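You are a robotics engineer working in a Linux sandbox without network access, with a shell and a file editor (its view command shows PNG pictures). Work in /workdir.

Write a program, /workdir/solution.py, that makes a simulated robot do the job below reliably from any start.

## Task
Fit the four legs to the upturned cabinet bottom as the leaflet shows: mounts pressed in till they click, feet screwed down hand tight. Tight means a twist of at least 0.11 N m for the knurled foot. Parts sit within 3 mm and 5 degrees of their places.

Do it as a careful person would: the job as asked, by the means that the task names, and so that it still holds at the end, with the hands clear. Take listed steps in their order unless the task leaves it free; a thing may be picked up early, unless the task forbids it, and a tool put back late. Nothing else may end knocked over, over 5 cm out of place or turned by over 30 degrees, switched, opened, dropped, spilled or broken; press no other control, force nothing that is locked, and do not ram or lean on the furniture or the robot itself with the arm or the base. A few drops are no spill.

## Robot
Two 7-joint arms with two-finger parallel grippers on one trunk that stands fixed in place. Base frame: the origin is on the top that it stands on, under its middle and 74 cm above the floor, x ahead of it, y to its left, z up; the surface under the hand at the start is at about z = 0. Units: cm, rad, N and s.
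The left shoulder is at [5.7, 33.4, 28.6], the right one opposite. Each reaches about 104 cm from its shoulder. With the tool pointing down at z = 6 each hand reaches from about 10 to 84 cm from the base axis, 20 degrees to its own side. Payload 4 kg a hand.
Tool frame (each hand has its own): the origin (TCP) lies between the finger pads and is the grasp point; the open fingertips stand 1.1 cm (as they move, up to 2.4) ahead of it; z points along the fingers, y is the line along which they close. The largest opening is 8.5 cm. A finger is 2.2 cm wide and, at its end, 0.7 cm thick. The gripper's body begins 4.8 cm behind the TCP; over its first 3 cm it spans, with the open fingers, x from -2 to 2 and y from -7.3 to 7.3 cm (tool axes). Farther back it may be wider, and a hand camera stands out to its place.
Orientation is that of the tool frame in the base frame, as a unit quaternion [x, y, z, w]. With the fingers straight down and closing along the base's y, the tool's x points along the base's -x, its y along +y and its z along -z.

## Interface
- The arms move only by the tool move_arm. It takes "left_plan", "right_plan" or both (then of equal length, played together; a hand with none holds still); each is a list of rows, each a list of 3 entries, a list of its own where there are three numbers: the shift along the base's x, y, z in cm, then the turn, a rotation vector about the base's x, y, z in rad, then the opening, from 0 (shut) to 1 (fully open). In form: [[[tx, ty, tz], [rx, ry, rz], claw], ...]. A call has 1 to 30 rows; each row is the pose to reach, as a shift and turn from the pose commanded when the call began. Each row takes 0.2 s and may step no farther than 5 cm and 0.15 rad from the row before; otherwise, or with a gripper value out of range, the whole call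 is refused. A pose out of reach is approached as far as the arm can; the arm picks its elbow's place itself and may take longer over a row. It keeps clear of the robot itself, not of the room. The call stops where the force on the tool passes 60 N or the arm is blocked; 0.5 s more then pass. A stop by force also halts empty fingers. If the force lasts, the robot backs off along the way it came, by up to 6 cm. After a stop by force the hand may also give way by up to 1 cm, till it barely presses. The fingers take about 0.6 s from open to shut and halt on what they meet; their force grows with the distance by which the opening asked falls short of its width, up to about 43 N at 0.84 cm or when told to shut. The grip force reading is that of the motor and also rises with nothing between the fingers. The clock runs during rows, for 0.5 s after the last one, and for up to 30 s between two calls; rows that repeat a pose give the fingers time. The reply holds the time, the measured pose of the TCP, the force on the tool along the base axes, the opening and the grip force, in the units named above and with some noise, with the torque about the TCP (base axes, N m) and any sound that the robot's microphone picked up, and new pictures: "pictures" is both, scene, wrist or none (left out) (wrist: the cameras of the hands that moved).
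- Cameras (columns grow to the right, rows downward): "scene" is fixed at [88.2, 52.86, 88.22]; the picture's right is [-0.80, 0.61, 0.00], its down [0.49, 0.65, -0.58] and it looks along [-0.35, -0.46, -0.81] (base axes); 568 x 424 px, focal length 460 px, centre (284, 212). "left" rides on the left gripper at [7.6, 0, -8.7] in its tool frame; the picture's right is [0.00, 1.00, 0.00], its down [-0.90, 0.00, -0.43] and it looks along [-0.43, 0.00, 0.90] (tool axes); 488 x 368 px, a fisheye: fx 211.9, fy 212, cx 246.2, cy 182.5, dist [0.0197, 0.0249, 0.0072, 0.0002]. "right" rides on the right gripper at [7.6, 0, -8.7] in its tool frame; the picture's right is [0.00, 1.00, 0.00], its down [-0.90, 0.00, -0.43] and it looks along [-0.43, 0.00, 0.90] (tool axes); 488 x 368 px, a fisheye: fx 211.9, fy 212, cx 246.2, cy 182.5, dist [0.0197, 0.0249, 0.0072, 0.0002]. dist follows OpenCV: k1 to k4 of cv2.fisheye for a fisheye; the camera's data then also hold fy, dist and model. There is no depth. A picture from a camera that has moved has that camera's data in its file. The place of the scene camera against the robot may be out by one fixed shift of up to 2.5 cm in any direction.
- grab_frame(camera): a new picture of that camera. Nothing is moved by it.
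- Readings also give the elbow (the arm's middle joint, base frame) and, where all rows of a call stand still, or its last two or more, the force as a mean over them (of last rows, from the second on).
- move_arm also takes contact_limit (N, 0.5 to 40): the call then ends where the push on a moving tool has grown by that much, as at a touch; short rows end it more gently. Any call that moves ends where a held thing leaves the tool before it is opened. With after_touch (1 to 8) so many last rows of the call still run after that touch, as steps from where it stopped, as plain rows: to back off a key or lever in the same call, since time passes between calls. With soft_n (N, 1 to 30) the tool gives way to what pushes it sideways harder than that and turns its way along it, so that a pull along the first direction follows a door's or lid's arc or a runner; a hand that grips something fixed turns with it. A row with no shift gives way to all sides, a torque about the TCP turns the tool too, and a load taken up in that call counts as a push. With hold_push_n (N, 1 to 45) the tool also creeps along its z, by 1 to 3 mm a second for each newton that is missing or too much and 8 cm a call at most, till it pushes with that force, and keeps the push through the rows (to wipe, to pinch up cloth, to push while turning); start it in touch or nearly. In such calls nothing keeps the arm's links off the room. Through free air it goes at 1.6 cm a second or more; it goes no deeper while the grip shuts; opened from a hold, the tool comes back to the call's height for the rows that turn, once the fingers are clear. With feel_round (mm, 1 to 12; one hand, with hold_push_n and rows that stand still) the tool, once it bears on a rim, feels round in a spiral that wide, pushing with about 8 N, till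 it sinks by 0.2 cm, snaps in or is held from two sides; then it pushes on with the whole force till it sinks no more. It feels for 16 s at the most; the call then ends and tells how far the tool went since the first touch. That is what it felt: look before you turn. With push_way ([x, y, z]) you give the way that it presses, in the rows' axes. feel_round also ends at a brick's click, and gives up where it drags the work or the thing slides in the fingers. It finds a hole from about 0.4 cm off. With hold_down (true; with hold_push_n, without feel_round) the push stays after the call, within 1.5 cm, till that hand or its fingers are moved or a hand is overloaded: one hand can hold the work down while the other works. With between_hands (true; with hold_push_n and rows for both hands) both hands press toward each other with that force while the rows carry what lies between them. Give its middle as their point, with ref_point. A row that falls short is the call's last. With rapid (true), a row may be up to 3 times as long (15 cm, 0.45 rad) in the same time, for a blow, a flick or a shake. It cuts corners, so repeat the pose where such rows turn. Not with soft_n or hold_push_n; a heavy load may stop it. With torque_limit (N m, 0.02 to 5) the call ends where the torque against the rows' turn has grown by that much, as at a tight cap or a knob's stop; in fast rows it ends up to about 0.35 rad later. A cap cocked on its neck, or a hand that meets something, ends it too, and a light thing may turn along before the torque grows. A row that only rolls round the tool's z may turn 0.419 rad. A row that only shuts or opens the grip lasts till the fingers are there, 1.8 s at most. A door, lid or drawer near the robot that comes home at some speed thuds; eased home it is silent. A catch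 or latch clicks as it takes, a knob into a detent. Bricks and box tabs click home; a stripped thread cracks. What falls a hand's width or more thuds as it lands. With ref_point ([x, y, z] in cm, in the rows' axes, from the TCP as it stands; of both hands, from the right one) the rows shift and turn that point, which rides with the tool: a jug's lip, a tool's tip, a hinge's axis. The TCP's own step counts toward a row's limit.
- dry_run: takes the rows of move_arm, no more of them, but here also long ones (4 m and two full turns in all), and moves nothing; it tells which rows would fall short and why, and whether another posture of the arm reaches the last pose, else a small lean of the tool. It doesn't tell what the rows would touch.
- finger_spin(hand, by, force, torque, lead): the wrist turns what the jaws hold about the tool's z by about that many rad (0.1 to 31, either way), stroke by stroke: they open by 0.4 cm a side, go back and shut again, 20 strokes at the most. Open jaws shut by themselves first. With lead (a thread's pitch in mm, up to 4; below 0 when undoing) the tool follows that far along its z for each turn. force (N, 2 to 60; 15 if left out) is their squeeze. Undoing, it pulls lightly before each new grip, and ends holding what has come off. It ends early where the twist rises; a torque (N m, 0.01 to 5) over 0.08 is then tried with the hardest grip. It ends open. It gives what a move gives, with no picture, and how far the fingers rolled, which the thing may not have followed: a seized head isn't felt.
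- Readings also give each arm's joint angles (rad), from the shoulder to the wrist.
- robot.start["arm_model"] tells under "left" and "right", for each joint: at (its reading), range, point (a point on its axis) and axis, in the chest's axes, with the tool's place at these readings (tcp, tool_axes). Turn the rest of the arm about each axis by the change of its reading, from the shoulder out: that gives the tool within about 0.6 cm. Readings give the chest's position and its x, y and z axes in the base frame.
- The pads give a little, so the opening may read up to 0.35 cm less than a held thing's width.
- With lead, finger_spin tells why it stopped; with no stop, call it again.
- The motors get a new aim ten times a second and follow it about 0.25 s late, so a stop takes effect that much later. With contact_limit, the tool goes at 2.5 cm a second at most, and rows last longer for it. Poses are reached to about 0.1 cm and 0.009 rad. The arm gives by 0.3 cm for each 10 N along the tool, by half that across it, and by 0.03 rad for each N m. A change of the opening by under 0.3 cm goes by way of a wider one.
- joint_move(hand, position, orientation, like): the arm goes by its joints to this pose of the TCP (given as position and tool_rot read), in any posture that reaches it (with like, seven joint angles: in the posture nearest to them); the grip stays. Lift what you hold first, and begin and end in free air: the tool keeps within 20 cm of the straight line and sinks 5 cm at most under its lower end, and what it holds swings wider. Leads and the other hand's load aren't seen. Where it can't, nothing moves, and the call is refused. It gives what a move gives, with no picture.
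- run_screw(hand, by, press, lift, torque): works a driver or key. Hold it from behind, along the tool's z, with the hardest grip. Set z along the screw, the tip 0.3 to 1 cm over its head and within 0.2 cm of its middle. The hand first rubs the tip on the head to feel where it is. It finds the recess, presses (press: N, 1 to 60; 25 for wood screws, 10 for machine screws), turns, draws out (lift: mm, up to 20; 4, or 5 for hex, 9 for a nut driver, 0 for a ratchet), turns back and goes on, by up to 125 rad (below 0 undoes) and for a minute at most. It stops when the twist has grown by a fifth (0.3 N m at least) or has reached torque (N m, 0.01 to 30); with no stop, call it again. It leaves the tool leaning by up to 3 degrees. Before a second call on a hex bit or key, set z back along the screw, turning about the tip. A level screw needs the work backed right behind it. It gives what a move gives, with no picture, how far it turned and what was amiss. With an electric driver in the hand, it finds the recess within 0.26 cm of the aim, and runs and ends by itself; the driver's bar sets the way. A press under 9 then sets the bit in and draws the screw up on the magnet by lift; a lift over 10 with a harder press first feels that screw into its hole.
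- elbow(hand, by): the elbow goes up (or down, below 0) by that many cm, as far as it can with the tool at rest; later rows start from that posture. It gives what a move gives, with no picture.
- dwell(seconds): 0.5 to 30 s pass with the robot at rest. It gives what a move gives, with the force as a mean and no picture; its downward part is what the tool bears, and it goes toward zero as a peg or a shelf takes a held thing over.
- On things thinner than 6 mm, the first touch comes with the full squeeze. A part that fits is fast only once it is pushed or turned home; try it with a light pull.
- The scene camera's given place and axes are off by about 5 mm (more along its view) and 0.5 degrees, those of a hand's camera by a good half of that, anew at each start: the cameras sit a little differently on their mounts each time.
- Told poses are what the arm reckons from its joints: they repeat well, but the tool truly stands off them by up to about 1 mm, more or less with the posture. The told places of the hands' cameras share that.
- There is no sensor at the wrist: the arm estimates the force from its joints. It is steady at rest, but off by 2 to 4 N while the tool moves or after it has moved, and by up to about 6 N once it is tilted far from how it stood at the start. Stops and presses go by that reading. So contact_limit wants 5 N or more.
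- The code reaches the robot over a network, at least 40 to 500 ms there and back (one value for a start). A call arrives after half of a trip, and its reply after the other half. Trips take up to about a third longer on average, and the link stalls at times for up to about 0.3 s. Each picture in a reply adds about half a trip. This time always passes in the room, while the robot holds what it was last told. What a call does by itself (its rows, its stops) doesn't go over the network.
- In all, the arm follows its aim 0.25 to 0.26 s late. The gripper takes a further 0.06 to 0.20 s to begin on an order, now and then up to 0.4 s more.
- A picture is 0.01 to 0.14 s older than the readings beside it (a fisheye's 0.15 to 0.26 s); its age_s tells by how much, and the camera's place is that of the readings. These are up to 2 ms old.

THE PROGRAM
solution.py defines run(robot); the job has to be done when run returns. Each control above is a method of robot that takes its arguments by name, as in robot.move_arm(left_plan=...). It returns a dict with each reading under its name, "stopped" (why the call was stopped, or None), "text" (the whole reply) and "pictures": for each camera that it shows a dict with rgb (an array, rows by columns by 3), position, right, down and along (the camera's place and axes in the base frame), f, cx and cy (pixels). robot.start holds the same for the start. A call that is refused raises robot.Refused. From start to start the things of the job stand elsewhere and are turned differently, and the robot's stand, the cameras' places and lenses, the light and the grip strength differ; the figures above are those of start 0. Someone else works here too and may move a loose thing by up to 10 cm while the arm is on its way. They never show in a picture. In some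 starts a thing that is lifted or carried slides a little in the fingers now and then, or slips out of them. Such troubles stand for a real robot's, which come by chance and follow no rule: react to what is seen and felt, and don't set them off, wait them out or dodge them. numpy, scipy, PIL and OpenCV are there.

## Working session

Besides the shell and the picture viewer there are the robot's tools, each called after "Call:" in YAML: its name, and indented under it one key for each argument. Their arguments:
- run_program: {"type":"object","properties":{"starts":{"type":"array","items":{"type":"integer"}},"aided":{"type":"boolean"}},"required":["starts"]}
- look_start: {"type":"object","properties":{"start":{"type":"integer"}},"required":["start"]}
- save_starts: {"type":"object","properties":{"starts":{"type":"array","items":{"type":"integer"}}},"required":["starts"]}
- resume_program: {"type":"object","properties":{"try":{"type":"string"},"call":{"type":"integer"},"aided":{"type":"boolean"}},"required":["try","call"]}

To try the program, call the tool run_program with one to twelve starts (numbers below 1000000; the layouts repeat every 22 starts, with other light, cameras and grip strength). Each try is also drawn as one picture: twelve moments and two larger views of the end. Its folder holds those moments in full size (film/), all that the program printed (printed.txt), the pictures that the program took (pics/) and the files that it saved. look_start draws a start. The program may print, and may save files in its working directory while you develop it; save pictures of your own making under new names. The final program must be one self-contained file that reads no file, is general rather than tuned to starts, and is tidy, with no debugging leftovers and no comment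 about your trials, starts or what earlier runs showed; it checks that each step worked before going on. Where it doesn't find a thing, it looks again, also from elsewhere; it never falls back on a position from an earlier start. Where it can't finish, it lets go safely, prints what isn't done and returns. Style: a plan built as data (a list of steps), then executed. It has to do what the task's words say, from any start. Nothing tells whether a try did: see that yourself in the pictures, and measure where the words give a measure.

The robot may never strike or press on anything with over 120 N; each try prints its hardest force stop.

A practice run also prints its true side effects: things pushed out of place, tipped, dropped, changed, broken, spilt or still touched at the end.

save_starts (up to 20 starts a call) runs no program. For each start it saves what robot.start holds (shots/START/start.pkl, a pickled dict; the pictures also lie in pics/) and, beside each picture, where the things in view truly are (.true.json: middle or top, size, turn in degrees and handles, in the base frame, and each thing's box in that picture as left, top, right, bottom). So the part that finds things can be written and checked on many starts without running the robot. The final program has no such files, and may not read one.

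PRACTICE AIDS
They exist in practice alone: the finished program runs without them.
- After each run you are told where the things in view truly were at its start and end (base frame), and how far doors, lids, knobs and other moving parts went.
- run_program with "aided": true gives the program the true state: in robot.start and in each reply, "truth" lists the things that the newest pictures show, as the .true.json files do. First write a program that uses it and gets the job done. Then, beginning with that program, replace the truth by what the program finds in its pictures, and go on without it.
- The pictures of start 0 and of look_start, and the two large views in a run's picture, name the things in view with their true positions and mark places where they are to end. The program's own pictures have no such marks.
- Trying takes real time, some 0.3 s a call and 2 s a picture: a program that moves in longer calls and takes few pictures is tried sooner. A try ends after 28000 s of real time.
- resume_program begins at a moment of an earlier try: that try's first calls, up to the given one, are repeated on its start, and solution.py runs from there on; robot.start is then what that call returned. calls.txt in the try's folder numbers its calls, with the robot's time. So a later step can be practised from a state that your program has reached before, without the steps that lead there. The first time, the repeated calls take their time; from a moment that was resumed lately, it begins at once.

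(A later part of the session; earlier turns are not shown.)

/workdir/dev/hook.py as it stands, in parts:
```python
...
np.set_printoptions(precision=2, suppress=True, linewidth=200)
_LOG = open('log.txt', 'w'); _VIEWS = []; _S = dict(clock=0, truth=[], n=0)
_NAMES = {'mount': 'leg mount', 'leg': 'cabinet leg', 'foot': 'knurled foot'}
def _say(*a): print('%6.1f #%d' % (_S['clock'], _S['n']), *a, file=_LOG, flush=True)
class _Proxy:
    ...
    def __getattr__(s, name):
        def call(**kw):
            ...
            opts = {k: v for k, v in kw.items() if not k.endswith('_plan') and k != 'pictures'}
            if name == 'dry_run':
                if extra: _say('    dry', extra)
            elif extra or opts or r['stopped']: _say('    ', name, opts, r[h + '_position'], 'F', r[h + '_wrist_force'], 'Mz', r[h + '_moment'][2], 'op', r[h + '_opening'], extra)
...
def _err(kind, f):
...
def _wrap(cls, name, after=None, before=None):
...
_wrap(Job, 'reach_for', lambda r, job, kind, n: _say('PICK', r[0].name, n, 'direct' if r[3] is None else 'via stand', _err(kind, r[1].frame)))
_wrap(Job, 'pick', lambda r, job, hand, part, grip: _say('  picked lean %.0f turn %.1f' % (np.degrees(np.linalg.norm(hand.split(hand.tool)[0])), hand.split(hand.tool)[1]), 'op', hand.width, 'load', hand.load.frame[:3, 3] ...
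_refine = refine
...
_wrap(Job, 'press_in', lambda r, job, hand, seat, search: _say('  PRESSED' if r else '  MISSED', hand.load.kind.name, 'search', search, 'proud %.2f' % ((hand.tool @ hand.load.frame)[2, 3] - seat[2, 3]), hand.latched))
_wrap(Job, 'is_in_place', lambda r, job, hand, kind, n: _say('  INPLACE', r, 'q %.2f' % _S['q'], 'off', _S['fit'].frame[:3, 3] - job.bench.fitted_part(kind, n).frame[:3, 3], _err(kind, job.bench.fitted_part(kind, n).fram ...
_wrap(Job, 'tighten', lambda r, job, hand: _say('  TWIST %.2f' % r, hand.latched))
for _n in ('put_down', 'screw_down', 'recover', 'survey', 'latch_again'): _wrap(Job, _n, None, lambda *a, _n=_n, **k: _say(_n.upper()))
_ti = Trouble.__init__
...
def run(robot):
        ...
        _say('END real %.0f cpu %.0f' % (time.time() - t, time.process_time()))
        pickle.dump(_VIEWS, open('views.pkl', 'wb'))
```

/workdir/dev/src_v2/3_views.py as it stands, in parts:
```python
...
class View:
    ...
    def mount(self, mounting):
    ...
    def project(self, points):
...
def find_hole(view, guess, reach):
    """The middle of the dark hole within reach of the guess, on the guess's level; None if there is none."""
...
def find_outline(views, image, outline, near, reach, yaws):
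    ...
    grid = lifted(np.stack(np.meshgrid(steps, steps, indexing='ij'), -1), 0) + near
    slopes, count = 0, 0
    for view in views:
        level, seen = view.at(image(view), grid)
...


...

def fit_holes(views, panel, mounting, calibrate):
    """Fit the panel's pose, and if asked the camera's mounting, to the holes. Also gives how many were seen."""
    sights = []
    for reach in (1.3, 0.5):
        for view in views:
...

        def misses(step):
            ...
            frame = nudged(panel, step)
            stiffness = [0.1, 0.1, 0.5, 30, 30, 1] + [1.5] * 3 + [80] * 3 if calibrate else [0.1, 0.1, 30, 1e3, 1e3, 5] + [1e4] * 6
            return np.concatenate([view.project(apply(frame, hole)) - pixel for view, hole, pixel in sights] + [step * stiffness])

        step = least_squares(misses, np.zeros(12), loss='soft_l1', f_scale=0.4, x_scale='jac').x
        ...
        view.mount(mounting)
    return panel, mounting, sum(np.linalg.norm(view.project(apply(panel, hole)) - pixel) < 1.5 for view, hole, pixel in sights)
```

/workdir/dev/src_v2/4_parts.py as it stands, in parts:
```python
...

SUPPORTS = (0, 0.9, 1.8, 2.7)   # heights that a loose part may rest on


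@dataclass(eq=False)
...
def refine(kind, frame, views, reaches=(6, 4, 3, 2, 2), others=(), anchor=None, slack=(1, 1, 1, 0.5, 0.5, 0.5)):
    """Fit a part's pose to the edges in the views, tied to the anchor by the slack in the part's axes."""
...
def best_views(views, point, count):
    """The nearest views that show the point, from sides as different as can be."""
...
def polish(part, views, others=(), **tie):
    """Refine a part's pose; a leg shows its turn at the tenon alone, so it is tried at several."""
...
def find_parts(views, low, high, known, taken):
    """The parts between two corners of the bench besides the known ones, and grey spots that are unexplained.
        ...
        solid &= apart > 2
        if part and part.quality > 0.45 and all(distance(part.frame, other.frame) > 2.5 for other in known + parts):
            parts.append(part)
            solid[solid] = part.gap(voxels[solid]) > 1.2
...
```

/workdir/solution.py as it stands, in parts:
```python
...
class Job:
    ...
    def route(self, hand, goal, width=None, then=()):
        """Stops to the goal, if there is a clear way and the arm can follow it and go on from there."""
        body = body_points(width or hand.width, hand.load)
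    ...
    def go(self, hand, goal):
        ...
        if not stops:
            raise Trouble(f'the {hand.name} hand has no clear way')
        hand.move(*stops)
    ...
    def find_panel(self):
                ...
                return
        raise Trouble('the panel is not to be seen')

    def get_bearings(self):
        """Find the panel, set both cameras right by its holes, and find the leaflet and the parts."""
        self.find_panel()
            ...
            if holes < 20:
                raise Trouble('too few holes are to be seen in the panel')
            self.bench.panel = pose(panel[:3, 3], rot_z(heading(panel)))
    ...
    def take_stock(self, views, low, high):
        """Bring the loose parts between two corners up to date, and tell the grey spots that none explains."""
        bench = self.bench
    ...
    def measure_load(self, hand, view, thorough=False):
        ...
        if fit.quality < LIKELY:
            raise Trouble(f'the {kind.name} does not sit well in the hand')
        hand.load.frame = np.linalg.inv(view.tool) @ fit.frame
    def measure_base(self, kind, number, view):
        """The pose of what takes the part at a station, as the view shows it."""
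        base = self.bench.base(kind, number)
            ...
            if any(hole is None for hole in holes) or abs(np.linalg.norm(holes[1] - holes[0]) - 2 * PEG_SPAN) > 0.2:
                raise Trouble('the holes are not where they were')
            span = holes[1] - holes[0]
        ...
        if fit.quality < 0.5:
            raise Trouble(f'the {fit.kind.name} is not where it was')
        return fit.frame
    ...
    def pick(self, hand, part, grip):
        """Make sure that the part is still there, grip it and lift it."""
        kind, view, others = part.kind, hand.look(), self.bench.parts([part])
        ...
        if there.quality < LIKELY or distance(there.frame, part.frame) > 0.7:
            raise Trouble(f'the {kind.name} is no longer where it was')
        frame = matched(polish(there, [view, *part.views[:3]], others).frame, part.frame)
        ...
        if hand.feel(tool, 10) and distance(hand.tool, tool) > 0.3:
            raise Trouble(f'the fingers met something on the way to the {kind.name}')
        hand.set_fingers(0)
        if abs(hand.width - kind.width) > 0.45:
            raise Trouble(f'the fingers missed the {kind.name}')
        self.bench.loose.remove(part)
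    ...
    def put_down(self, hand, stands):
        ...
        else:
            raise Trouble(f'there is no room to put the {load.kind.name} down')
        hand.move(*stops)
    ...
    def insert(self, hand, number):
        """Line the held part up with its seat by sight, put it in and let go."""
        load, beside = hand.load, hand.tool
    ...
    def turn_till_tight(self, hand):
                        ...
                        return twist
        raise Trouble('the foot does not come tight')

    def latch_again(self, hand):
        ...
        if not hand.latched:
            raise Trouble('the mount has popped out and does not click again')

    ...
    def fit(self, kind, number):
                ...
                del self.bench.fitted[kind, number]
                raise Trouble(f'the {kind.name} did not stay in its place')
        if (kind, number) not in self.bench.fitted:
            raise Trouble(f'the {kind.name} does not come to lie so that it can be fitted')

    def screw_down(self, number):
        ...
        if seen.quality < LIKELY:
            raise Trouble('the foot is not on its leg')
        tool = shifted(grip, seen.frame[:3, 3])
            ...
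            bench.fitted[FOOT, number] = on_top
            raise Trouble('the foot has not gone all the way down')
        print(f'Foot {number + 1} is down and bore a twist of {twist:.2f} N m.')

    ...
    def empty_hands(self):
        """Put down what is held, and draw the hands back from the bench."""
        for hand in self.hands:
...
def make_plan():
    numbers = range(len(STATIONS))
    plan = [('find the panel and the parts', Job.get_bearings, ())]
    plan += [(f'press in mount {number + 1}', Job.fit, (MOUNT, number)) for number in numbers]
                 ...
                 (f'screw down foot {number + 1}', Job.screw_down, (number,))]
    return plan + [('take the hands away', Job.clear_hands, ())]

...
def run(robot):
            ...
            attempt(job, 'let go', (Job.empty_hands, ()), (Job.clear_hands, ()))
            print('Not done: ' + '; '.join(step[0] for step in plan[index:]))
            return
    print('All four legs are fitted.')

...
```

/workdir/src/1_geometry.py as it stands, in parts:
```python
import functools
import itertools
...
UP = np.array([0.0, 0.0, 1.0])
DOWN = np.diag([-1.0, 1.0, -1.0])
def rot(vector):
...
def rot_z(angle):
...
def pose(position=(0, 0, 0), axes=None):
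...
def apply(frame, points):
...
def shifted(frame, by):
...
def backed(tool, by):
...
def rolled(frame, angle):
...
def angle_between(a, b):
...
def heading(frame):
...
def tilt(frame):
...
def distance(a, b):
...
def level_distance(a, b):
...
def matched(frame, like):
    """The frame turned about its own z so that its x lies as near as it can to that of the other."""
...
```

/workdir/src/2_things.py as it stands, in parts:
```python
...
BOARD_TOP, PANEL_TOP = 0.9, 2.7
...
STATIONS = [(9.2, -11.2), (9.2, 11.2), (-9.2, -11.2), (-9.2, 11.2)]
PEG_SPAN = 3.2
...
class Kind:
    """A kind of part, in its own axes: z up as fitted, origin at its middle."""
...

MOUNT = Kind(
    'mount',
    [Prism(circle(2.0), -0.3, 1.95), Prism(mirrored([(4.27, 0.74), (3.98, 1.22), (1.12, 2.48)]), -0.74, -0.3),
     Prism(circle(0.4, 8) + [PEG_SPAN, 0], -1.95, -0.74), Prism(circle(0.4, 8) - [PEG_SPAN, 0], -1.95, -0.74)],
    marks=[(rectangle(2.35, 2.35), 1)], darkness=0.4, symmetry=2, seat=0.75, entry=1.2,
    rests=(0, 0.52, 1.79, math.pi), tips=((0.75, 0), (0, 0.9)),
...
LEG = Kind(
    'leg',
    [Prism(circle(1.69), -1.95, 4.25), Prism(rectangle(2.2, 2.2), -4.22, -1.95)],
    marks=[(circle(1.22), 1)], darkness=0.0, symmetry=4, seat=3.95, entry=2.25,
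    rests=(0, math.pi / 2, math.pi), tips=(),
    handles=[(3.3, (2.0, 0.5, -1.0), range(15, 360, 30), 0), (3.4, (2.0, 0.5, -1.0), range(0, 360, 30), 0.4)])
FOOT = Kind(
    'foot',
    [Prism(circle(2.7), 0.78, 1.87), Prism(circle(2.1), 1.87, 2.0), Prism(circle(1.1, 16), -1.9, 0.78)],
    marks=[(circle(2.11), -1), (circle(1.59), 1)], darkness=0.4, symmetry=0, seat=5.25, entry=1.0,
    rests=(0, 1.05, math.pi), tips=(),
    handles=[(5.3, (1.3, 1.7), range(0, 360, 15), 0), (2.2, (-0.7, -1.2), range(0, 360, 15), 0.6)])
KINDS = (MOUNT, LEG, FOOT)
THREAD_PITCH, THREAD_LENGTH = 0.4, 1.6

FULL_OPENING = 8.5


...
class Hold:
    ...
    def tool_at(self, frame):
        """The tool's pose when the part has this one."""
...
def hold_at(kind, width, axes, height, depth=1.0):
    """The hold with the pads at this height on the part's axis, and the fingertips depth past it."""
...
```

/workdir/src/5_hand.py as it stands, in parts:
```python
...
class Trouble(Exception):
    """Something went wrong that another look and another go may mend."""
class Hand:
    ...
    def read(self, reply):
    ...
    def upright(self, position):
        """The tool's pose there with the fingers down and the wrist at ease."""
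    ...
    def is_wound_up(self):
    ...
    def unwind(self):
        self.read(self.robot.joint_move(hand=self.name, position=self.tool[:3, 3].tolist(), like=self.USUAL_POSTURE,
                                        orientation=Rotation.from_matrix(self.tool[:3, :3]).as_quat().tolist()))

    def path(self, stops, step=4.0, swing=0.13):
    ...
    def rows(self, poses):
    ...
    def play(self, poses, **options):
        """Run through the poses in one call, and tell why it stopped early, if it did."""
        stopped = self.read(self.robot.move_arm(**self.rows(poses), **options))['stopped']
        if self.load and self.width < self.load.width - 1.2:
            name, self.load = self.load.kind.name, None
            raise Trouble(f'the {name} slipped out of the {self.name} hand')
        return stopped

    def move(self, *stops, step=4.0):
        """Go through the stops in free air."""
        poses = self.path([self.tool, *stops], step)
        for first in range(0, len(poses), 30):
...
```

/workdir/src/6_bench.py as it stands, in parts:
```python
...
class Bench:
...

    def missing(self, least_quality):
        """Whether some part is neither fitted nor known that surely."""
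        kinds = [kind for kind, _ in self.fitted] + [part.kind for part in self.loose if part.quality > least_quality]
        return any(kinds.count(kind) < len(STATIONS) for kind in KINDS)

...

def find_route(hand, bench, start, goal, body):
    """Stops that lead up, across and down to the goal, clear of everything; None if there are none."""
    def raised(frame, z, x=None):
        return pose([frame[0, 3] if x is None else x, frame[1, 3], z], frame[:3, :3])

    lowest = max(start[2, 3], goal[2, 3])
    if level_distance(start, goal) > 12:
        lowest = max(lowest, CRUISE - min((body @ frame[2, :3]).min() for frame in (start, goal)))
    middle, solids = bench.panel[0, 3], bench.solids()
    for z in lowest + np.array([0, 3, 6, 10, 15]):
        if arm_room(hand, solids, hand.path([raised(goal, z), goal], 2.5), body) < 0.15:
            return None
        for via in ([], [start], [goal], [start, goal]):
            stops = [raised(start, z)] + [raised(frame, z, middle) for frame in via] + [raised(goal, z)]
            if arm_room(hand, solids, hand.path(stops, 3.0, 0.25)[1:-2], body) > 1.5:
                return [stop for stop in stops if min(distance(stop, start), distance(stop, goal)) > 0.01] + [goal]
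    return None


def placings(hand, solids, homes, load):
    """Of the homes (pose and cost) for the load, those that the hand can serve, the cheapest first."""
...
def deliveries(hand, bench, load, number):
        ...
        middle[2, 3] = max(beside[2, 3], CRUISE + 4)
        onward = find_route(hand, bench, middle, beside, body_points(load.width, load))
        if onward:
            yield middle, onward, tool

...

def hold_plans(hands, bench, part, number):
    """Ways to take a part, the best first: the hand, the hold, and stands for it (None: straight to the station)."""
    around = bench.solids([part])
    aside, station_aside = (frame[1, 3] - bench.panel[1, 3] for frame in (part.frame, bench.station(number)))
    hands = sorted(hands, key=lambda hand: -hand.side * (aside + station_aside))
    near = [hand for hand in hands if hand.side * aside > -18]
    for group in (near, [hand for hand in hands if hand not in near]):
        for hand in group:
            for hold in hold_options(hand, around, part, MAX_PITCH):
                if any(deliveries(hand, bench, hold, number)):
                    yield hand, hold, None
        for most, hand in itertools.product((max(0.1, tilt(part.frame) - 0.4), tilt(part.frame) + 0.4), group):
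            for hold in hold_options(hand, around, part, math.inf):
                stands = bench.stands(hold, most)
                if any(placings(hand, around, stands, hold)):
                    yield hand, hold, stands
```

```bash
cd /workdir && python - <<'E'
p='src/6_bench.py'; s=open(p).read()
a=s.index("def find_route("); b=s.index("def placings(")
s=s[:a]+'''def find_route(hand, bench, start, goal, body):
    """Stops that lead up, across and down to the goal, clear of everything; None if there are none."""
    def raised(frame, z, x=None):
        return pose([frame[0, 3] if x is None else x, frame[1, 3], max(z, frame[2, 3])], frame[:3, :3])

    lowest = max(start[2, 3], goal[2, 3])
    if level_distance(start, goal) > 12:
        lowest = CRUISE - min((body @ frame[2, :3]).min() for frame in (start, goal))
    middle, solids = bench.panel[0, 3], bench.solids()
    for z in lowest + np.array([0, 3, 6, 10, 15, 21]):
        if arm_room(hand, solids, hand.path([raised(goal, z), goal], 2.5), body) < 0.15:
            return None
        for via in ([], [start], [goal], [start, goal]):
            stops = [raised(start, z)] + [raised(frame, z, middle) for frame in via] + [raised(goal, z)]
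            if arm_room(hand, solids, hand.path(stops, 3.0, 0.25)[1:-2], body) > 1.5:
                return [stop for stop in stops if min(distance(stop, start), distance(stop, goal)) > 0.01] + [goal]
    return None


'''+s[b:]
s=s.replace('''        onward = find_route(hand, bench, middle, beside, body_points(load.width, load))
        if onward:
            yield middle, onward, tool''','''        body = body_points(load.width, load)
        onward = arm_room(hand, bench.solids(), [middle], body) > 0.5 and find_route(hand, bench, middle, beside, body)
        if onward:
            yield middle, onward, tool''')
a=s.index("def hold_plans(")
s=s[:a]+'''def hold_plans(hands, bench, part, number):
    """Ways to take a part, the best first: the hand, the hold, and stands for it (None: straight to the station)."""
    def direct(hand):
        for hold in hold_options(hand, around, part, MAX_PITCH):
            if any(deliveries(hand, bench, hold, number)):
                yield hand, hold, None

    def by_stand(hand, most_lean):
        for hold in hold_options(hand, around, part, math.inf):
            stands = bench.stands(hold, most_lean)
            if any(placings(hand, around, stands, hold)):
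                yield hand, hold, stands

    around, lean = bench.solids([part]), tilt(part.frame)
    aside, station_aside = (frame[1, 3] - bench.panel[1, 3] for frame in (part.frame, bench.station(number)))
    hands = sorted(hands, key=lambda hand: -hand.side * (aside + station_aside))
    near = [hand for hand in hands if hand.side * aside > -18]
    for group in (near, [hand for hand in hands if hand not in near]):
        ways = [direct(hand) for hand in group]
        ways += [by_stand(hand, most) for most in (max(0.1, lean - 0.4), lean + 0.4) for hand in group]
        for way in ways:
            yield from itertools.islice(way, 25)


'''
open(p,'w').write(s)

p='src/3_views.py'; s=open(p).read()
s=s.replace('''    slopes, count = 0, 0
''','''    slopes, count = np.zeros(grid.shape[:2] + (2,)), 0
''')
open(p,'w').write(s)

p='src/4_parts.py'; s=open(p).read()
s=s.replace('''        if part and part.quality > 0.45 and all(distance(part.frame, other.frame) > 2.5 for other in known + parts):
''','''        if (part and part.quality > LIKELY and not taken(part.frame[:3, 3])
                and all(distance(part.frame, other.frame) > 2.5 for other in known + parts)):
''')
s=s.replace('''SUPPORTS = (0, 0.9, 1.8, 2.7)   # heights that a loose part may rest on
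''','''SUPPORTS = (0, 0.9, 1.8, 2.7)   # heights that a loose part may rest on
LIKELY, SURE = 0.45, 0.62       # qualities of a fit
''')
open(p,'w').write(s)
E
cat > src/7_job.py <<'E'
# ---------------------------------------------------------------- the job

# Poses of the tool to look from, as: ahead of a place, to the hand's own side of it, height, turn, lean about y.
PANEL_LOOKS = [(0, 0, 22, 0, 0), (3, 0, 16, 0, -0.25), (0, 4, 18, 1.5, 0), (-2, 2, 20, 3.0, 0)]
SURVEY_LOOKS = [(6, 4, 22, 3.0, -0.1), (7, 22, 22, 3.0, 0), (7, 38, 22, 3.0, 0), (-6, 36, 24, 1.6, 0),
                (-10, 42, 24, 0.3, 0.2), (-10, 24, 24, 0.2, 0.2), (7, 18, 23, 0.1, 0), (7, 38, 23, 0.3, 0)]
CLOSE_LOOKS = [(3, 6, 19, 0.5, 0), (0, -3, 19, 1.6, 0), (-2, 5, 19, 3.0, 0), (2, 2, 19, 4.4, 0)]
STATION_LOOKS = [(0, 0, 22, turn, 0) for turn in (0.5, 2.5, 4.5)]

# Round the panel's middle: the corners of the bench, and the places that a survey sees poorly.
BENCH_CORNERS = np.array([[-42, -47], [25, 49]])
BLIND_SPOTS = np.array([[-33, -29], [-33, 29], [-30, 42], [-30, -41]])

LOOSE, TIGHT = 0.04, 0.18   # N m; tight is the 0.11 asked for and a margin for the reading's noise


class Job:
    def __init__(self, robot):
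        self.robot = robot
        self.hands = [Hand(robot, 'right', -1), Hand(robot, 'left', 1)]
        self.bench = Bench()
        self.vain_grips = []    # poses of the tool at which a pick came to nothing

    # ------------------------------------------------------------ getting about

    def route(self, hand, goal, width=None, then=()):
        """Stops to the goal, if there is a clear way and the arm can follow it and go on from there."""
        stops = find_route(hand, self.bench, hand.tool, goal, body_points(width or hand.width, hand.load))
        return stops if stops and hand.can_go([*stops, *then]) else None

    def go(self, hand, *goals):
        """Go to the first of the goals to which there is a way."""
        for goal in goals:
            stops = self.route(hand, goal)
            if stops:
                return hand.move(*stops)
        raise Trouble(f'the {hand.name} hand has no clear way')

    def go_aside(self, hand, position):
        """Go to a place off the work, with the wrist at ease if it can be."""
        self.go(hand, *[rolled(hand.upright(position), turn) for turn in (0, 2, -2)], pose(position, hand.tool[:3, :3]))

    def park(self, hand):
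        place = np.array([46, self.bench.panel[1, 3] + 47 * hand.side, 29])
        if np.linalg.norm(hand.tool[:3, 3] - place) > 8:
            self.go_aside(hand, place)

    def straighten(self, hand):
        """Unwind an arm high up before its shoulder, where that swings the hand least."""
        for x, z in ((37, 40), (34, 43)):
            if hand.is_wound_up():
                self.go_aside(hand, [x, hand.shoulder[1], z])
            if hand.is_wound_up():
                hand.unwind()

    def take_turn(self, hand):
        """Get the other arm out of this one's way, and this one ready."""
        for other in self.hands:
            if other is not hand:
                self.park(other)
        self.straighten(hand)

    def hand_for(self, point):
        return self.hands[int(point[1] > self.bench.panel[1, 3])]

    # ------------------------------------------------------------ looking

    def look_round(self, hand, place, looks):
        """Views from those of the looks round the place that the hand can get to."""
        self.take_turn(hand)
        views = []
        for ahead, aside, z, turn, lean in looks:
            axes = rot([0, lean, 0]) @ rot_z(turn * hand.side) @ DOWN
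            stops = self.route(hand, pose([place[0] + ahead, place[1] + aside * hand.side, z], axes), FULL_OPENING)
            if stops:
                hand.claw = 1.0
                hand.move(*stops)
                views.append(hand.look())
        return views

    def locate_panel(self):
        """Find the panel by its outline, which is coarse: a known pose is kept unless the panel has been moved."""
        bench = self.bench
        for hand in self.hands:
            for looks in ([(0, 0, 25, 0.1, 0)], [(0, 14, 28, 0.3, 0), (0, -8, 26, 0.3, 0), (4, 0, 25, 3.0, 0)]):
                panel, quality = find_panel(self.look_round(hand, bench.panel[:2, 3], looks))
                if quality > 0.5:
                    if level_distance(panel, bench.panel) > 0.8 or abs(heading(panel) - heading(bench.panel)) > 0.04:
                        bench.panel = panel
                    return
        raise Trouble('the panel is not to be seen')

    def get_bearings(self):
        """Find the panel, set both cameras right by its holes, and find the leaflet and the parts."""
        bench, views = self.bench, []
        self.locate_panel()
        for hand in self.hands:
            own = self.look_round(hand, bench.panel[:2, 3], PANEL_LOOKS + SURVEY_LOOKS)
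            panel, hand.mounting, holes = fit_holes(own, bench.panel, hand.mounting)
            if holes < 20:
                raise Trouble('too few holes are to be seen in the panel')
            bench.panel = pose(panel[:3, 3], rot_z(heading(panel)))
            views += own
        bench.board = shifted(bench.panel, -PANEL_TOP * UP)
        self.take_full_stock(views)

    def survey(self):
        self.locate_panel()
        middle = self.bench.board[:2, 3]
        self.take_full_stock([view for hand in self.hands for view in self.look_round(hand, middle, SURVEY_LOOKS)])

    def take_full_stock(self, views):
        """Find the leaflet and the loose parts; as long as one is missing, look closer where it may be."""
        bench, middle = self.bench, self.bench.board[:2, 3]
        bench.leaflet = find_leaflet(views, bench.board)[0]
        spots = self.take_stock(views, *(middle + BENCH_CORNERS))
        doubtful = [part.frame[:3, 3] for part in bench.loose if part.quality < SURE]
        for spot in doubtful + spots[:6] + list(middle + BLIND_SPOTS):
            if bench.missing():
                self.look_closer(spot)

    def take_stock(self, views, low, high):
        """Bring the loose parts between two corners up to date, and tell the grey spots that none explains."""
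        bench = self.bench
        for part in list(bench.loose):
            middle = part.frame[:3, 3]
            near = best_views(views, middle, 4)
            if len(near) > 1 and np.all((low < middle[:2]) & (middle[:2] < high)):
                bench.loose.remove(part)
                fit = polish(refine(part.kind, part.frame, near, others=bench.parts()), near, bench.parts())
                if fit.quality > SURE:
                    bench.loose.append(fit)
        parts, spots = find_parts(views, low, high, bench.parts(), bench.in_scenery)
        bench.loose += parts
        return spots

    def look_closer(self, spot):
        """Look at a place from several sides, leaning if it is very near or far, and take what is there into stock."""
        lean = math.atan2(np.clip(spot[0], 42, 58) - spot[0], 48)
        looks = [(ahead + z * math.sin(lean), aside, z * math.cos(lean), turn, lean)
                 for ahead, aside, z, turn, _ in CLOSE_LOOKS]
        low, high = self.bench.board[:2, 3] + BENCH_CORNERS
        views = self.look_round(self.hand_for(spot), spot, looks)
        self.take_stock(views, np.maximum(spot[:2] - 9, low), np.minimum(spot[:2] + 9, high))

    def measure_load(self, hand, view, thorough=False):
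        """Bring the held part's pose in the hand up to date; it may have slid or swung between the pads."""
        kind, others, slack = hand.load.kind, self.bench.parts(), (0.3, 0.3, 0.3, 0.1, 0.1, 0.3)
        fit = refine(kind, view.tool @ hand.load.frame, [view], others=others, slack=slack)
        if fit.quality < 0.55:
            starts = [view.tool @ pose([x, 0, z], rot([0, swing, 0])) @ hand.load.frame
                      for x in (-0.7, 0, 0.7) for z in (-0.5, 0.5, 1.5) for swing in (-0.3, 0, 0.3)]
            fits = [fit] + [refine(kind, start, [view], others=others) for start in starts]
            fit = max(fits, key=lambda part: part.evidence)
        if thorough:
            fit = polish(fit, [view], others, slack=slack)
        if fit.quality < LIKELY:
            raise Trouble(f'the {kind.name} does not sit well in the hand')
        hand.load.frame = np.linalg.inv(view.tool) @ fit.frame

    def measure_base(self, kind, number, view):
        """The pose of what takes the part at a station, as the view shows it."""
        base = self.bench.base(kind, number)
        if kind is MOUNT:
            one, other = (find_hole(view, apply(base, [side * PEG_SPAN, 0, 0]), 1.3) for side in (-1, 1))
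            if one is None or other is None or abs(np.linalg.norm(other - one) - 2 * PEG_SPAN) > 0.2:
                raise Trouble('the holes are not where they were')
            return pose((one + other) / 2, rot_z(math.atan2(other[1] - one[1], other[0] - one[0])))
        fit = refine(BELOW[kind], base, [view], (9, 6, 4, 3, 2, 2), self.bench.parts([(BELOW[kind], number)]),
                     slack=(1, 1, 0.02, 0.003, 0.003, 0.1 if kind is LEG else 0.003))
        if fit.quality < 0.5:
            raise Trouble(f'the {fit.kind.name} is not where it was')
        return fit.frame

    def see_fitted(self, hand, kind, number):
        """The pose of a leg or foot at its station, seen from here or else from round about; None if it isn't in."""
        bench = self.bench
        seat, others = bench.fitted_part(kind, number).frame, bench.parts([(kind, number)])
        depths = (0, THREAD_LENGTH / 2, THREAD_LENGTH) if kind is FOOT else (0,)
        for again in (False, True):
            views = self.look_round(hand, seat[:2, 3], STATION_LOOKS) if again else [hand.look()]
            fits = [refine(kind, shifted(seat, -depth * UP), views, others=others, slack=(0.3, 0.3, 0.4, 0.03, 0.03, 0.05))
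                    for depth in depths]
            fit = max(fits, key=lambda part: part.evidence)
            if fit.quality > 0.5 and level_distance(fit.frame, seat) < 0.45 and fit.frame[2, 3] < seat[2, 3] + 0.45:
                return fit.frame
        return None

    # ------------------------------------------------------------ taking and leaving parts

    def reach_for(self, kind, number):
        """Bring a hand to just behind a hold on a loose part of this kind, a near and sure one if it can be."""
        def reluctance(part):
            return (sum(distance(tool, part.frame) < 5 for tool in self.vain_grips), part.quality < SURE,
                    distance(part.frame, bench.panel) > 10, distance(part.frame, bench.station(number)))

        bench = self.bench
        for part in sorted((part for part in bench.loose if part.kind is kind), key=reluctance):
            for hand, hold, stands in hold_plans(self.hands, bench, part, number):
                tool, opened = hold.tool_at(part.frame), hold.width + FINGER_ROOM
                if any(distance(tool, vain) < 2 and np.trace(tool[:3, :3].T @ vain[:3, :3]) > 2.9 for vain in self.vain_grips):
                    continue
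                self.take_turn(hand)
                stops = self.route(hand, backed(tool, STAND_OFF), opened, then=[tool, shifted(tool, 11 * UP)])
                if stops:
                    hand.claw = opened / FULL_OPENING
                    hand.move(*stops)
                    return hand, part, hold, stands
        raise Trouble(f'no loose {kind.name} is to be seen that a hand can take')

    def pick(self, hand, part, hold):
        """Make sure that the part is still there, grip it and lift it."""
        kind, view = part.kind, hand.look()
        self.bench.loose.remove(part)
        self.vain_grips.append(hold.tool_at(part.frame))
        others = self.bench.parts()
        there = refine(kind, part.frame, [view], others=others, slack=(0.1, 0.1, 0.1, 0.05, 0.05, 0.3))
        if there.quality < LIKELY or distance(there.frame, part.frame) > 0.7:
            raise Trouble(f'the {kind.name} is no longer where it was')
        tool = hold.tool_at(matched(polish(there, [view, *part.views[:3]], others).frame, part.frame))
        hand.move(backed(tool, STAND_OFF))
        if hand.feel(tool, 10) and distance(hand.tool, tool) > 0.3:
            raise Trouble(f'the fingers met something on the way to the {kind.name}')
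        hand.set_fingers(0)
        if abs(hand.width - hold.width) > 0.45:
            raise Trouble(f'the fingers missed the {kind.name}')
        if hand.feel(shifted(hand.tool, 4 * UP), 20) and hand.width > hold.width - 0.45:
            raise Trouble(f'the {kind.name} is caught on something')
        hand.load = replace(hold)
        hand.check_load()
        self.vain_grips.pop()

    def let_go(self, hand):
        hand.load = None
        hand.set_fingers(hand.width + FINGER_ROOM)
        hand.move(backed(hand.tool, STAND_OFF), step=1.5)
        hand.move(shifted(hand.tool, 2 * UP))

    def put_down(self, hand, stands=None):
        """Leave the held part on the best of the stands that the hand can serve, and tell where."""
        load = hand.load
        stands = stands or self.bench.stands(load, math.inf)
        for home, tool in itertools.islice(placings(hand, self.bench.solids(), stands, load), 60):
            stops = self.route(hand, shifted(tool, 4 * UP), then=[tool, backed(tool, STAND_OFF)])
            if stops:
                break
        else:
            raise Trouble(f'there is no room to put the {load.kind.name} down')
        hand.move(*stops)
        try:
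            self.measure_load(hand, hand.look())
            tool = load.tool_at(home if load.kind is MOUNT and tilt(home) > 0.1 else matched(home, hand.tool @ load.frame))
            hand.move(shifted(tool, 1.5 * UP))
        except Trouble:
            if not hand.load:
                raise
        hand.feel(shifted(tool, -0.15 * UP), 7, 0.15)
        self.let_go(hand)
        return home[:3, 3]

    def carry_to_station(self, hand, number):
        """Take the held part beside its station, with a look at it over the bare panel; tell whether there is a way."""
        for middle, onward, tool in deliveries(hand, self.bench, hand.load, number):
            stops = self.route(hand, middle, then=[*onward, tool, shifted(tool, -hand.load.kind.entry * UP)])
            if stops:
                hand.move(*stops)
                self.measure_load(hand, hand.look(), thorough=True)
                hand.move(*onward)
                return True
        return False

    def insert(self, hand, number):
        """Line the held part up with its seat by sight, put it in and let go."""
        load, kind, beside = hand.load, hand.load.kind, hand.tool
        for misses in range(4):
            view = hand.look()
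            self.measure_load(hand, view, thorough=misses > 0)
            held = hand.tool @ load.frame
            seat = max(seats(kind, self.measure_base(kind, number, view)), key=lambda seat: seat[:3, 0] @ held[:3, 0])
            seat = seat if kind.symmetry else matched(seat, held)
            tool = load.tool_at(seat)
            hand.move(shifted(tool, (kind.entry + 2.5) * UP))
            hand.settle(shifted(tool, (kind.entry + 0.6) * UP))
            if self.press_in(hand, seat, search=misses > 0):
                self.bench.fitted[kind, number] = np.linalg.inv(self.bench.panel) @ seat
                return self.let_go(hand)
            hand.move(shifted(tool, (kind.entry + 3) * UP), beside, step=1.5)
        raise Trouble(f'the {kind.name} does not go in')

    def press_in(self, hand, seat, search):
        """Lower the held part into its seat, and tell whether it is home: a mount has to click."""
        def proud():
            return (hand.tool @ hand.load.frame)[2, 3] - seat[2, 3]

        kind, hand.latched = hand.load.kind, None
        hand.feel(shifted(hand.tool, -(proud() + 0.6) * UP), 8, 0.25)
        if search and proud() > 0.6 * kind.entry:
            hand.play([hand.tool] * 3, hold_push_n=10, feel_round=3, push_way=[0, 0, -1])
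        if kind is not MOUNT:
            return proud() < 0.4
        for force in (15, 28):
            if not hand.latched and proud() < 0.7 * kind.entry:
                hand.feel(shifted(hand.tool, -(proud() + 0.04 * force) * UP), force, 0.15)
        return hand.latched

    # ------------------------------------------------------------ screwing

    def spin(self, hand):
        """Spin the foot down with a light grip, and tell whether it has begun to resist."""
        reply = self.robot.finger_spin(hand=hand.name, by=28, force=5, torque=0.06, lead=10 * THREAD_PITCH)
        return bool(hand.read(reply)['stopped'])

    def tighten(self, hand):
        """Turn the foot on by a few degrees, and give the twist that it bore: the reading's drop at letting go."""
        hand.set_fingers(0)
        hand.play([rolled(hand.tool, 0.003 * row) for row in range(1, 31)], torque_limit=0.2)
        hand.play([hand.tool] * 3)
        loaded = hand.twist
        hand.set_fingers(hand.width + 1)
        return loaded - hand.twist

    def turn_till_tight(self, hand):
        """The last bit goes slowly, since a hard twist unlatches the mount. Gives the twist reached."""
        for _ in range(3):
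            if not any(self.spin(hand) for _ in range(3)):
                break
            twists = []
            while len(twists) < 4 or (len(twists) < 15 and max(twists[-4:]) > LOOSE):
                twists.append(self.tighten(hand))
                if twists[-1] >= TIGHT:
                    return twists[-1]
        raise Trouble('the foot does not come tight')

    def latch_again(self, hand):
        hand.set_fingers(0)
        for force in (15, 28):
            if not hand.latched:
                hand.feel(shifted(hand.tool, -0.05 * force * UP), force, 0.15)
        if not hand.latched:
            raise Trouble('the mount has popped out and does not click again')

    # ------------------------------------------------------------ the steps

    def fit(self, kind, number):
        """Fit a part at a station; one that can't go there as it is held is left on the panel and taken anew."""
        bench = self.bench
        if (kind, number) in bench.fitted:
            if kind is MOUNT or self.see_fitted(self.hand_for(bench.station(number)[:3, 3]), kind, number) is not None:
                return
            del bench.fitted[kind, number]
            self.survey()
        for _ in range(6):
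            hand, part, hold, stands = self.reach_for(kind, number)
            self.pick(hand, part, hold)
            if stands is None and self.carry_to_station(hand, number):
                self.insert(hand, number)
                if kind is not MOUNT and self.see_fitted(hand, kind, number) is None:
                    raise Trouble(f'the {kind.name} did not stay in its place')
                return
            self.look_closer(self.put_down(hand, stands))
        raise Trouble(f'the {kind.name} does not come to lie so that it can be fitted')

    def screw_down(self, number):
        seat = self.bench.fitted_part(FOOT, number).frame[:3, 3]
        hand = self.hand_for(seat)
        hold = hold_at(FOOT, FOOT_WIDTH, hand.upright(seat)[:3, :3], FOOT_RIM)
        above = hold.tool_at(pose(seat + STAND_OFF * UP))
        self.take_turn(hand)
        hand.claw = (FOOT_WIDTH + FINGER_ROOM) / FULL_OPENING
        self.go(hand, above)
        foot = self.see_fitted(hand, FOOT, number)
        if foot is None:
            raise Trouble('the foot is not on its leg')
        if distance(hand.tool, above) > 1:
            self.go(hand, above)
        tool = hold.tool_at(pose(foot[:3, 3]))
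        hand.move(shifted(tool, 2 * UP))
        hand.settle(tool)
        hand.latched = True
        twist = self.turn_till_tight(hand)
        if not hand.latched:
            self.latch_again(hand)
        self.let_go(hand)
        foot = self.see_fitted(hand, FOOT, number)
        if foot is None or foot[2, 3] > seat[2] - THREAD_LENGTH + 0.45:
            raise Trouble('the foot has not gone all the way down')
        self.bench.fitted[FOOT, number] = shifted(self.bench.fitted[FOOT, number], -THREAD_LENGTH * UP)
        print(f'Foot {number + 1} is down and bore a twist of {twist:.2f} N m.')

    def clear_hands(self):
        for hand in self.hands:
            self.park(hand)

    def empty_hands(self):
        """Put down what is held, and draw the hands back from the bench."""
        for hand in self.hands:
            if hand.load and hand.still_holds():
                hand.feel(shifted(hand.tool, 3 * UP), 20)
                self.put_down(hand)
            elif hand.tool[2, 3] < 16:
                if hand.claw == 0:
                    hand.set_fingers(hand.width + FINGER_ROOM)
                hand.feel(backed(hand.tool, STAND_OFF), 20)

    def recover(self):
        self.empty_hands()
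        if self.bench.board is not None:
            self.survey()

    def lower_loads(self):
        """What could not be put down on the panel is lowered till it touches, and left there."""
        for hand in self.hands:
            if hand.load:
                hand.feel(shifted(hand.tool, -hand.tool[2, 3] * UP), 7)
                self.let_go(hand)


def make_plan():
    """The steps, each as its name and its calls."""
    numbers = range(len(STATIONS))
    return ([('find the panel and the parts', [(Job.get_bearings,)])]
            + [(f'press in mount {k + 1}', [(Job.fit, MOUNT, k)]) for k in numbers]
            + [(f'put in leg {k + 1}', [(Job.fit, LEG, k)]) for k in numbers]
            + [(f'screw on foot {k + 1}', [(Job.fit, FOOT, k), (Job.screw_down, k)]) for k in numbers]
            + [('take the hands away', [(Job.clear_hands,)])])


def attempt(job, name, calls):
    """Make the calls, and tell whether all went well. Whatever goes wrong, the robot must get to let go."""
    try:
        for action, *arguments in calls:
            action(job, *arguments)
        return True
    except Exception as trouble:
        print(f'{name}: {trouble}')
        return False


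def run(robot):
    job, plan = Job(robot), make_plan()
    for index, (name, calls) in enumerate(plan):
        if not attempt(job, name, calls) and not any(attempt(job, name, [(Job.recover,), *calls]) for _ in range(6)):
            for action in (Job.empty_hands, Job.lower_loads, Job.clear_hands):
                attempt(job, 'let go', [(action,)])
            print('Not done: ' + '; '.join(name for name, _ in plan[index:]))
            return
    print('All four legs are fitted.')
E
python - <<'E'
p='/workdir/src/5_hand.py'; s=open(p).read()
s=s.replace('''        stopped = self.read(self.robot.move_arm(**self.rows(poses), **options))['stopped']
        if self.load and self.width < self.load.width - 1.2:
            name, self.load = self.load.kind.name, None
            raise Trouble(f'the {name} slipped out of the {self.name} hand')
        return stopped
''','''        stopped = self.read(self.robot.move_arm(**self.rows(poses), **options))['stopped']
        self.check_load()
        return stopped

    def check_load(self):
        if self.load and self.width < self.load.width - 1.2:
            name, self.load = self.load.kind.name, None
            raise Trouble(f'the {name} slipped out of the {self.name} hand')
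''')
s=s.replace('''        self.read(self.robot.joint_move(hand=self.name, position=self.tool[:3, 3].tolist(), like=self.USUAL_POSTURE,
                                        orientation=Rotation.from_matrix(self.tool[:3, :3]).as_quat().tolist()))
''','''        """Go by the joints to the usual posture for the present pose, unless the robot finds no way."""
        with contextlib.suppress(self.robot.Refused):
            self.read(self.robot.joint_move(hand=self.name, position=self.reply[self.name + '_position'],
                                            orientation=self.reply[self.name + '_tool_rot'], like=self.USUAL_POSTURE))
''')
open(p,'w').write(s)
p='/workdir/src/1_geometry.py'; s=open(p).read()
s=s.replace("import functools","import contextlib\nimport functools")
open(p,'w').write(s)
p='/workdir/src/2_things.py'; s=open(p).read()
s=s.replace("handles=[(5.3, (1.3, 1.7), range","handles=[(FOOT_WIDTH, (FOOT_RIM, 1.7), range")
s=s.replace("THREAD_PITCH, THREAD_LENGTH = 0.4, 1.6\n","")
s=s.replace("MOUNT = Kind(","THREAD_PITCH, THREAD_LENGTH = 0.4, 1.6\nFOOT_WIDTH, FOOT_RIM = 5.3, 1.3\n\nMOUNT = Kind(")
open(p,'w').write(s)
p='/workdir/src/6_bench.py'; s=open(p).read()
s=s.replace('''    def missing(self, least_quality):
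        """Whether some part is neither fitted nor known that surely."""
        kinds = [kind for kind, _ in self.fitted] + [part.kind for part in self.loose if part.quality > least_quality]
''','''    def missing(self):
        """Whether some part is neither fitted nor surely found."""
        kinds = [kind for kind, _ in self.fitted] + [part.kind for part in self.loose if part.quality > SURE]
''')
open(p,'w').write(s)
p='/workdir/src/3_views.py'; s=open(p).read()
s=s.replace('''def fit_holes(views, panel, mounting, calibrate):
    """Fit the panel's pose, and if asked the camera's mounting, to the holes. Also gives how many were seen."""
    sights = []
''','''def fit_holes(views, panel, mounting):
    """Fit the panel's pose and the camera's mounting to the holes. Also gives how many were seen."""
    stiffness = [0.1, 0.1, 0.5, 30, 30, 1] + [1.5] * 3 + [80] * 3
    sights = []
''')
s=s.replace('''            stiffness = [0.1, 0.1, 0.5, 30, 30, 1] + [1.5] * 3 + [80] * 3 if calibrate else [0.1, 0.1, 30, 1e3, 1e3, 5] + [1e4] * 6
            return np.concatenate([view.project(apply(frame, hole)) - pixel for view, hole, pixel in sights] + [step * stiffness])
''','''            errors = [view.project(apply(frame, hole)) - pixel for view, hole, pixel in sights]
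            return np.concatenate(errors + [step * stiffness])
''')
s=s.replace('''    return panel, mounting, sum(np.linalg.norm(view.project(apply(panel, hole)) - pixel) < 1.5 for view, hole, pixel in sights)
''','''    errors = [np.linalg.norm(view.project(apply(panel, hole)) - pixel) for view, hole, pixel in sights]
    return panel, mounting, sum(error < 1.5 for error in errors)
''')
open(p,'w').write(s)

p='/workdir/dev/hook.py'; s=open(p).read()
s=s.replace('''            if name == 'dry_run':
                if extra: _say('    dry', extra)''','''            if name != 'dry_run': _Q.append((_S['n'], h, r[h + '_position'], r[h + '_tool_rot'], r[h + '_joint angles'], r[h + '_elbow']))
            if name == 'dry_run':
                if extra: _say('    dry', [extra[0].replace('(1 is at the shoulder)', '').replace('hand would fall short', '')[:150]], 'q', [q for q in _Q if q[1] == h][-1:] and [q for q in _Q if q[1] == h][-1][4])''')
s=s.replace("_VIEWS = [];","_VIEWS = []; _Q = [];")
s=s.replace("pickle.dump(_VIEWS, open('views.pkl', 'wb'))","pickle.dump(_VIEWS, open('views.pkl', 'wb')); pickle.dump(_Q, open('joints.pkl', 'wb'))")
s=s.replace('''_wrap(Job, 'is_in_place', lambda r, job, hand, kind, n: _say('  INPLACE', r, 'q %.2f' % _S['q'], 'off', _S['fit'].frame[:3, 3] - job.bench.fitted_part(kind, n).frame[:3, 3], _err(kind, job.bench.fitted_part(kind, n).frame)))''',
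'''_wrap(Job, 'see_fitted', lambda r, job, hand, kind, n: _say('  INPLACE', r is not None, 'q %.2f' % _S['q'], *(() if r is None else ('off', r[:3, 3] - job.bench.fitted_part(kind, n).frame[:3, 3], _err(kind, r)))))
_wrap(Hand, 'unwind', lambda r, hand: _say('UNWOUND', hand.name, hand.joints), lambda hand: _say('UNWIND', hand.name, hand.joints))
_wrap(Job, 'carry_to_station', lambda r, job, hand, n: r or _say('NOCARRY', hand.name, hand.joints))
_attempt = attempt
def attempt(job, name, calls):
    def guard(action):
        def g(*a):
            try: action(*a)
            except Trouble: raise
            except Exception: _say('CRASH'); traceback.print_exc(file=_LOG); raise
        return g
    return _attempt(job, name, [(guard(c[0]), *c[1:]) for c in calls])
_find_leaflet = find_leaflet
def find_leaflet(*a):
    r = _find_leaflet(*a); _say('leaflet q %.2f' % r[1]); return r
_find_panel = find_panel
def find_panel(*a):
    r = _find_panel(*a); _say('panel q %.2f' % r[1], r[0][:3, 3], '%.1f' % math.degrees(heading(r[0]))); return r''')
s=s.replace("'pitch %.0f' % np.degrees(angle_between(hand.load.frame[:3, 2], -UP))","'pitch %.0f' % np.degrees(hand.load.pitch), 'q', hand.joints")
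s=s.replace("('put_down', 'screw_down', 'recover', 'survey', 'latch_again')","('put_down', 'screw_down', 'recover', 'survey', 'latch_again', 'lower_loads')")
open(p,'w').write(s)
E
cat > dev/sum.sh <<'E'
#!/bin/bash
# short digest of a batch
for d in runs/$1_*; do echo "== $d $(tail -1 $d/log.txt | sed 's/ \+/ /g') | tw $(grep TWIST $d/log.txt | awk '{printf "%s ", $4}' | sed 's/0\././g')"; grep -E "TROUBLE|CRASH|NOCARRY|UNWOUND|MISSED|INPLACE False|heard: (pop|thud|crack)|LATCH|via stand|moved ([1-9]|0\.[6-9])" $d/log.txt | sed 's/ \+/ /g' | cut -c1-${2:-150} | awk '{k=$3" "$4" "$5" "$6" "$7" "$8; if (k!=p) print; p=k}'; done
E
./mk.sh && python -m pyflakes solution.py 2>/dev/null | head; python dev/t7.py
```

```text
1570 solution.py
runs/016_start106 ['l119/3.3', 'l35/3.3', 'l0/3.3'] 2.459622859954834
runs/016_start112 ['l101/3.3', 'l35/3.3', 'l0/3.3'] 1.6022768020629883
runs/016_start113 ['r75/5.3', 'l0/5.3'] 3.5278213024139404
```

```bash
cd /workdir; ls; ls runs | tail -5; wc -l src/*.py solution.py dev/hook.py; cat mk.sh; cat dev/sum.sh
```

```text
__pycache__
dev
mk.sh
pics
runs
shots
solution.py
src
start0
truths.txt
v
016_start110
016_start112
016_start113
017_start104
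019_start104
   165 src/1_geometry.py
   165 src/2_things.py
   154 src/3_views.py
   181 src/4_parts.py
   153 src/5_hand.py
   209 src/6_bench.py
   447 src/7_job.py
  1570 solution.py
    96 dev/hook.py
  3140 total
#!/bin/bash
cd /workdir; cat src/[0-9]_*.py > solution.py
[ "$1" = final ] || cat dev/hook.py >> solution.py
[ -n "$2" ] && cat "$2" >> solution.py
python -m py_compile solution.py && wc -l solution.py
#!/bin/bash
# short digest of a batch
for d in runs/$1_*; do echo "== $d $(tail -1 $d/log.txt | sed 's/ \+/ /g') | tw $(grep TWIST $d/log.txt | awk '{printf "%s ", $4}' | sed 's/0\././g')"; grep -E "TROUBLE|CRASH|NOCARRY|UNWOUND|MISSED|INPLACE False|heard: (pop|thud|crack)|LATCH|via stand|moved ([1-9]|0\.[6-9])" $d/log.txt | sed 's/ \+/ /g' | cut -c1-${2:-150} | awk '{k=$3" "$4" "$5" "$6" "$7" "$8; if (k!=p) print; p=k}'; done
```

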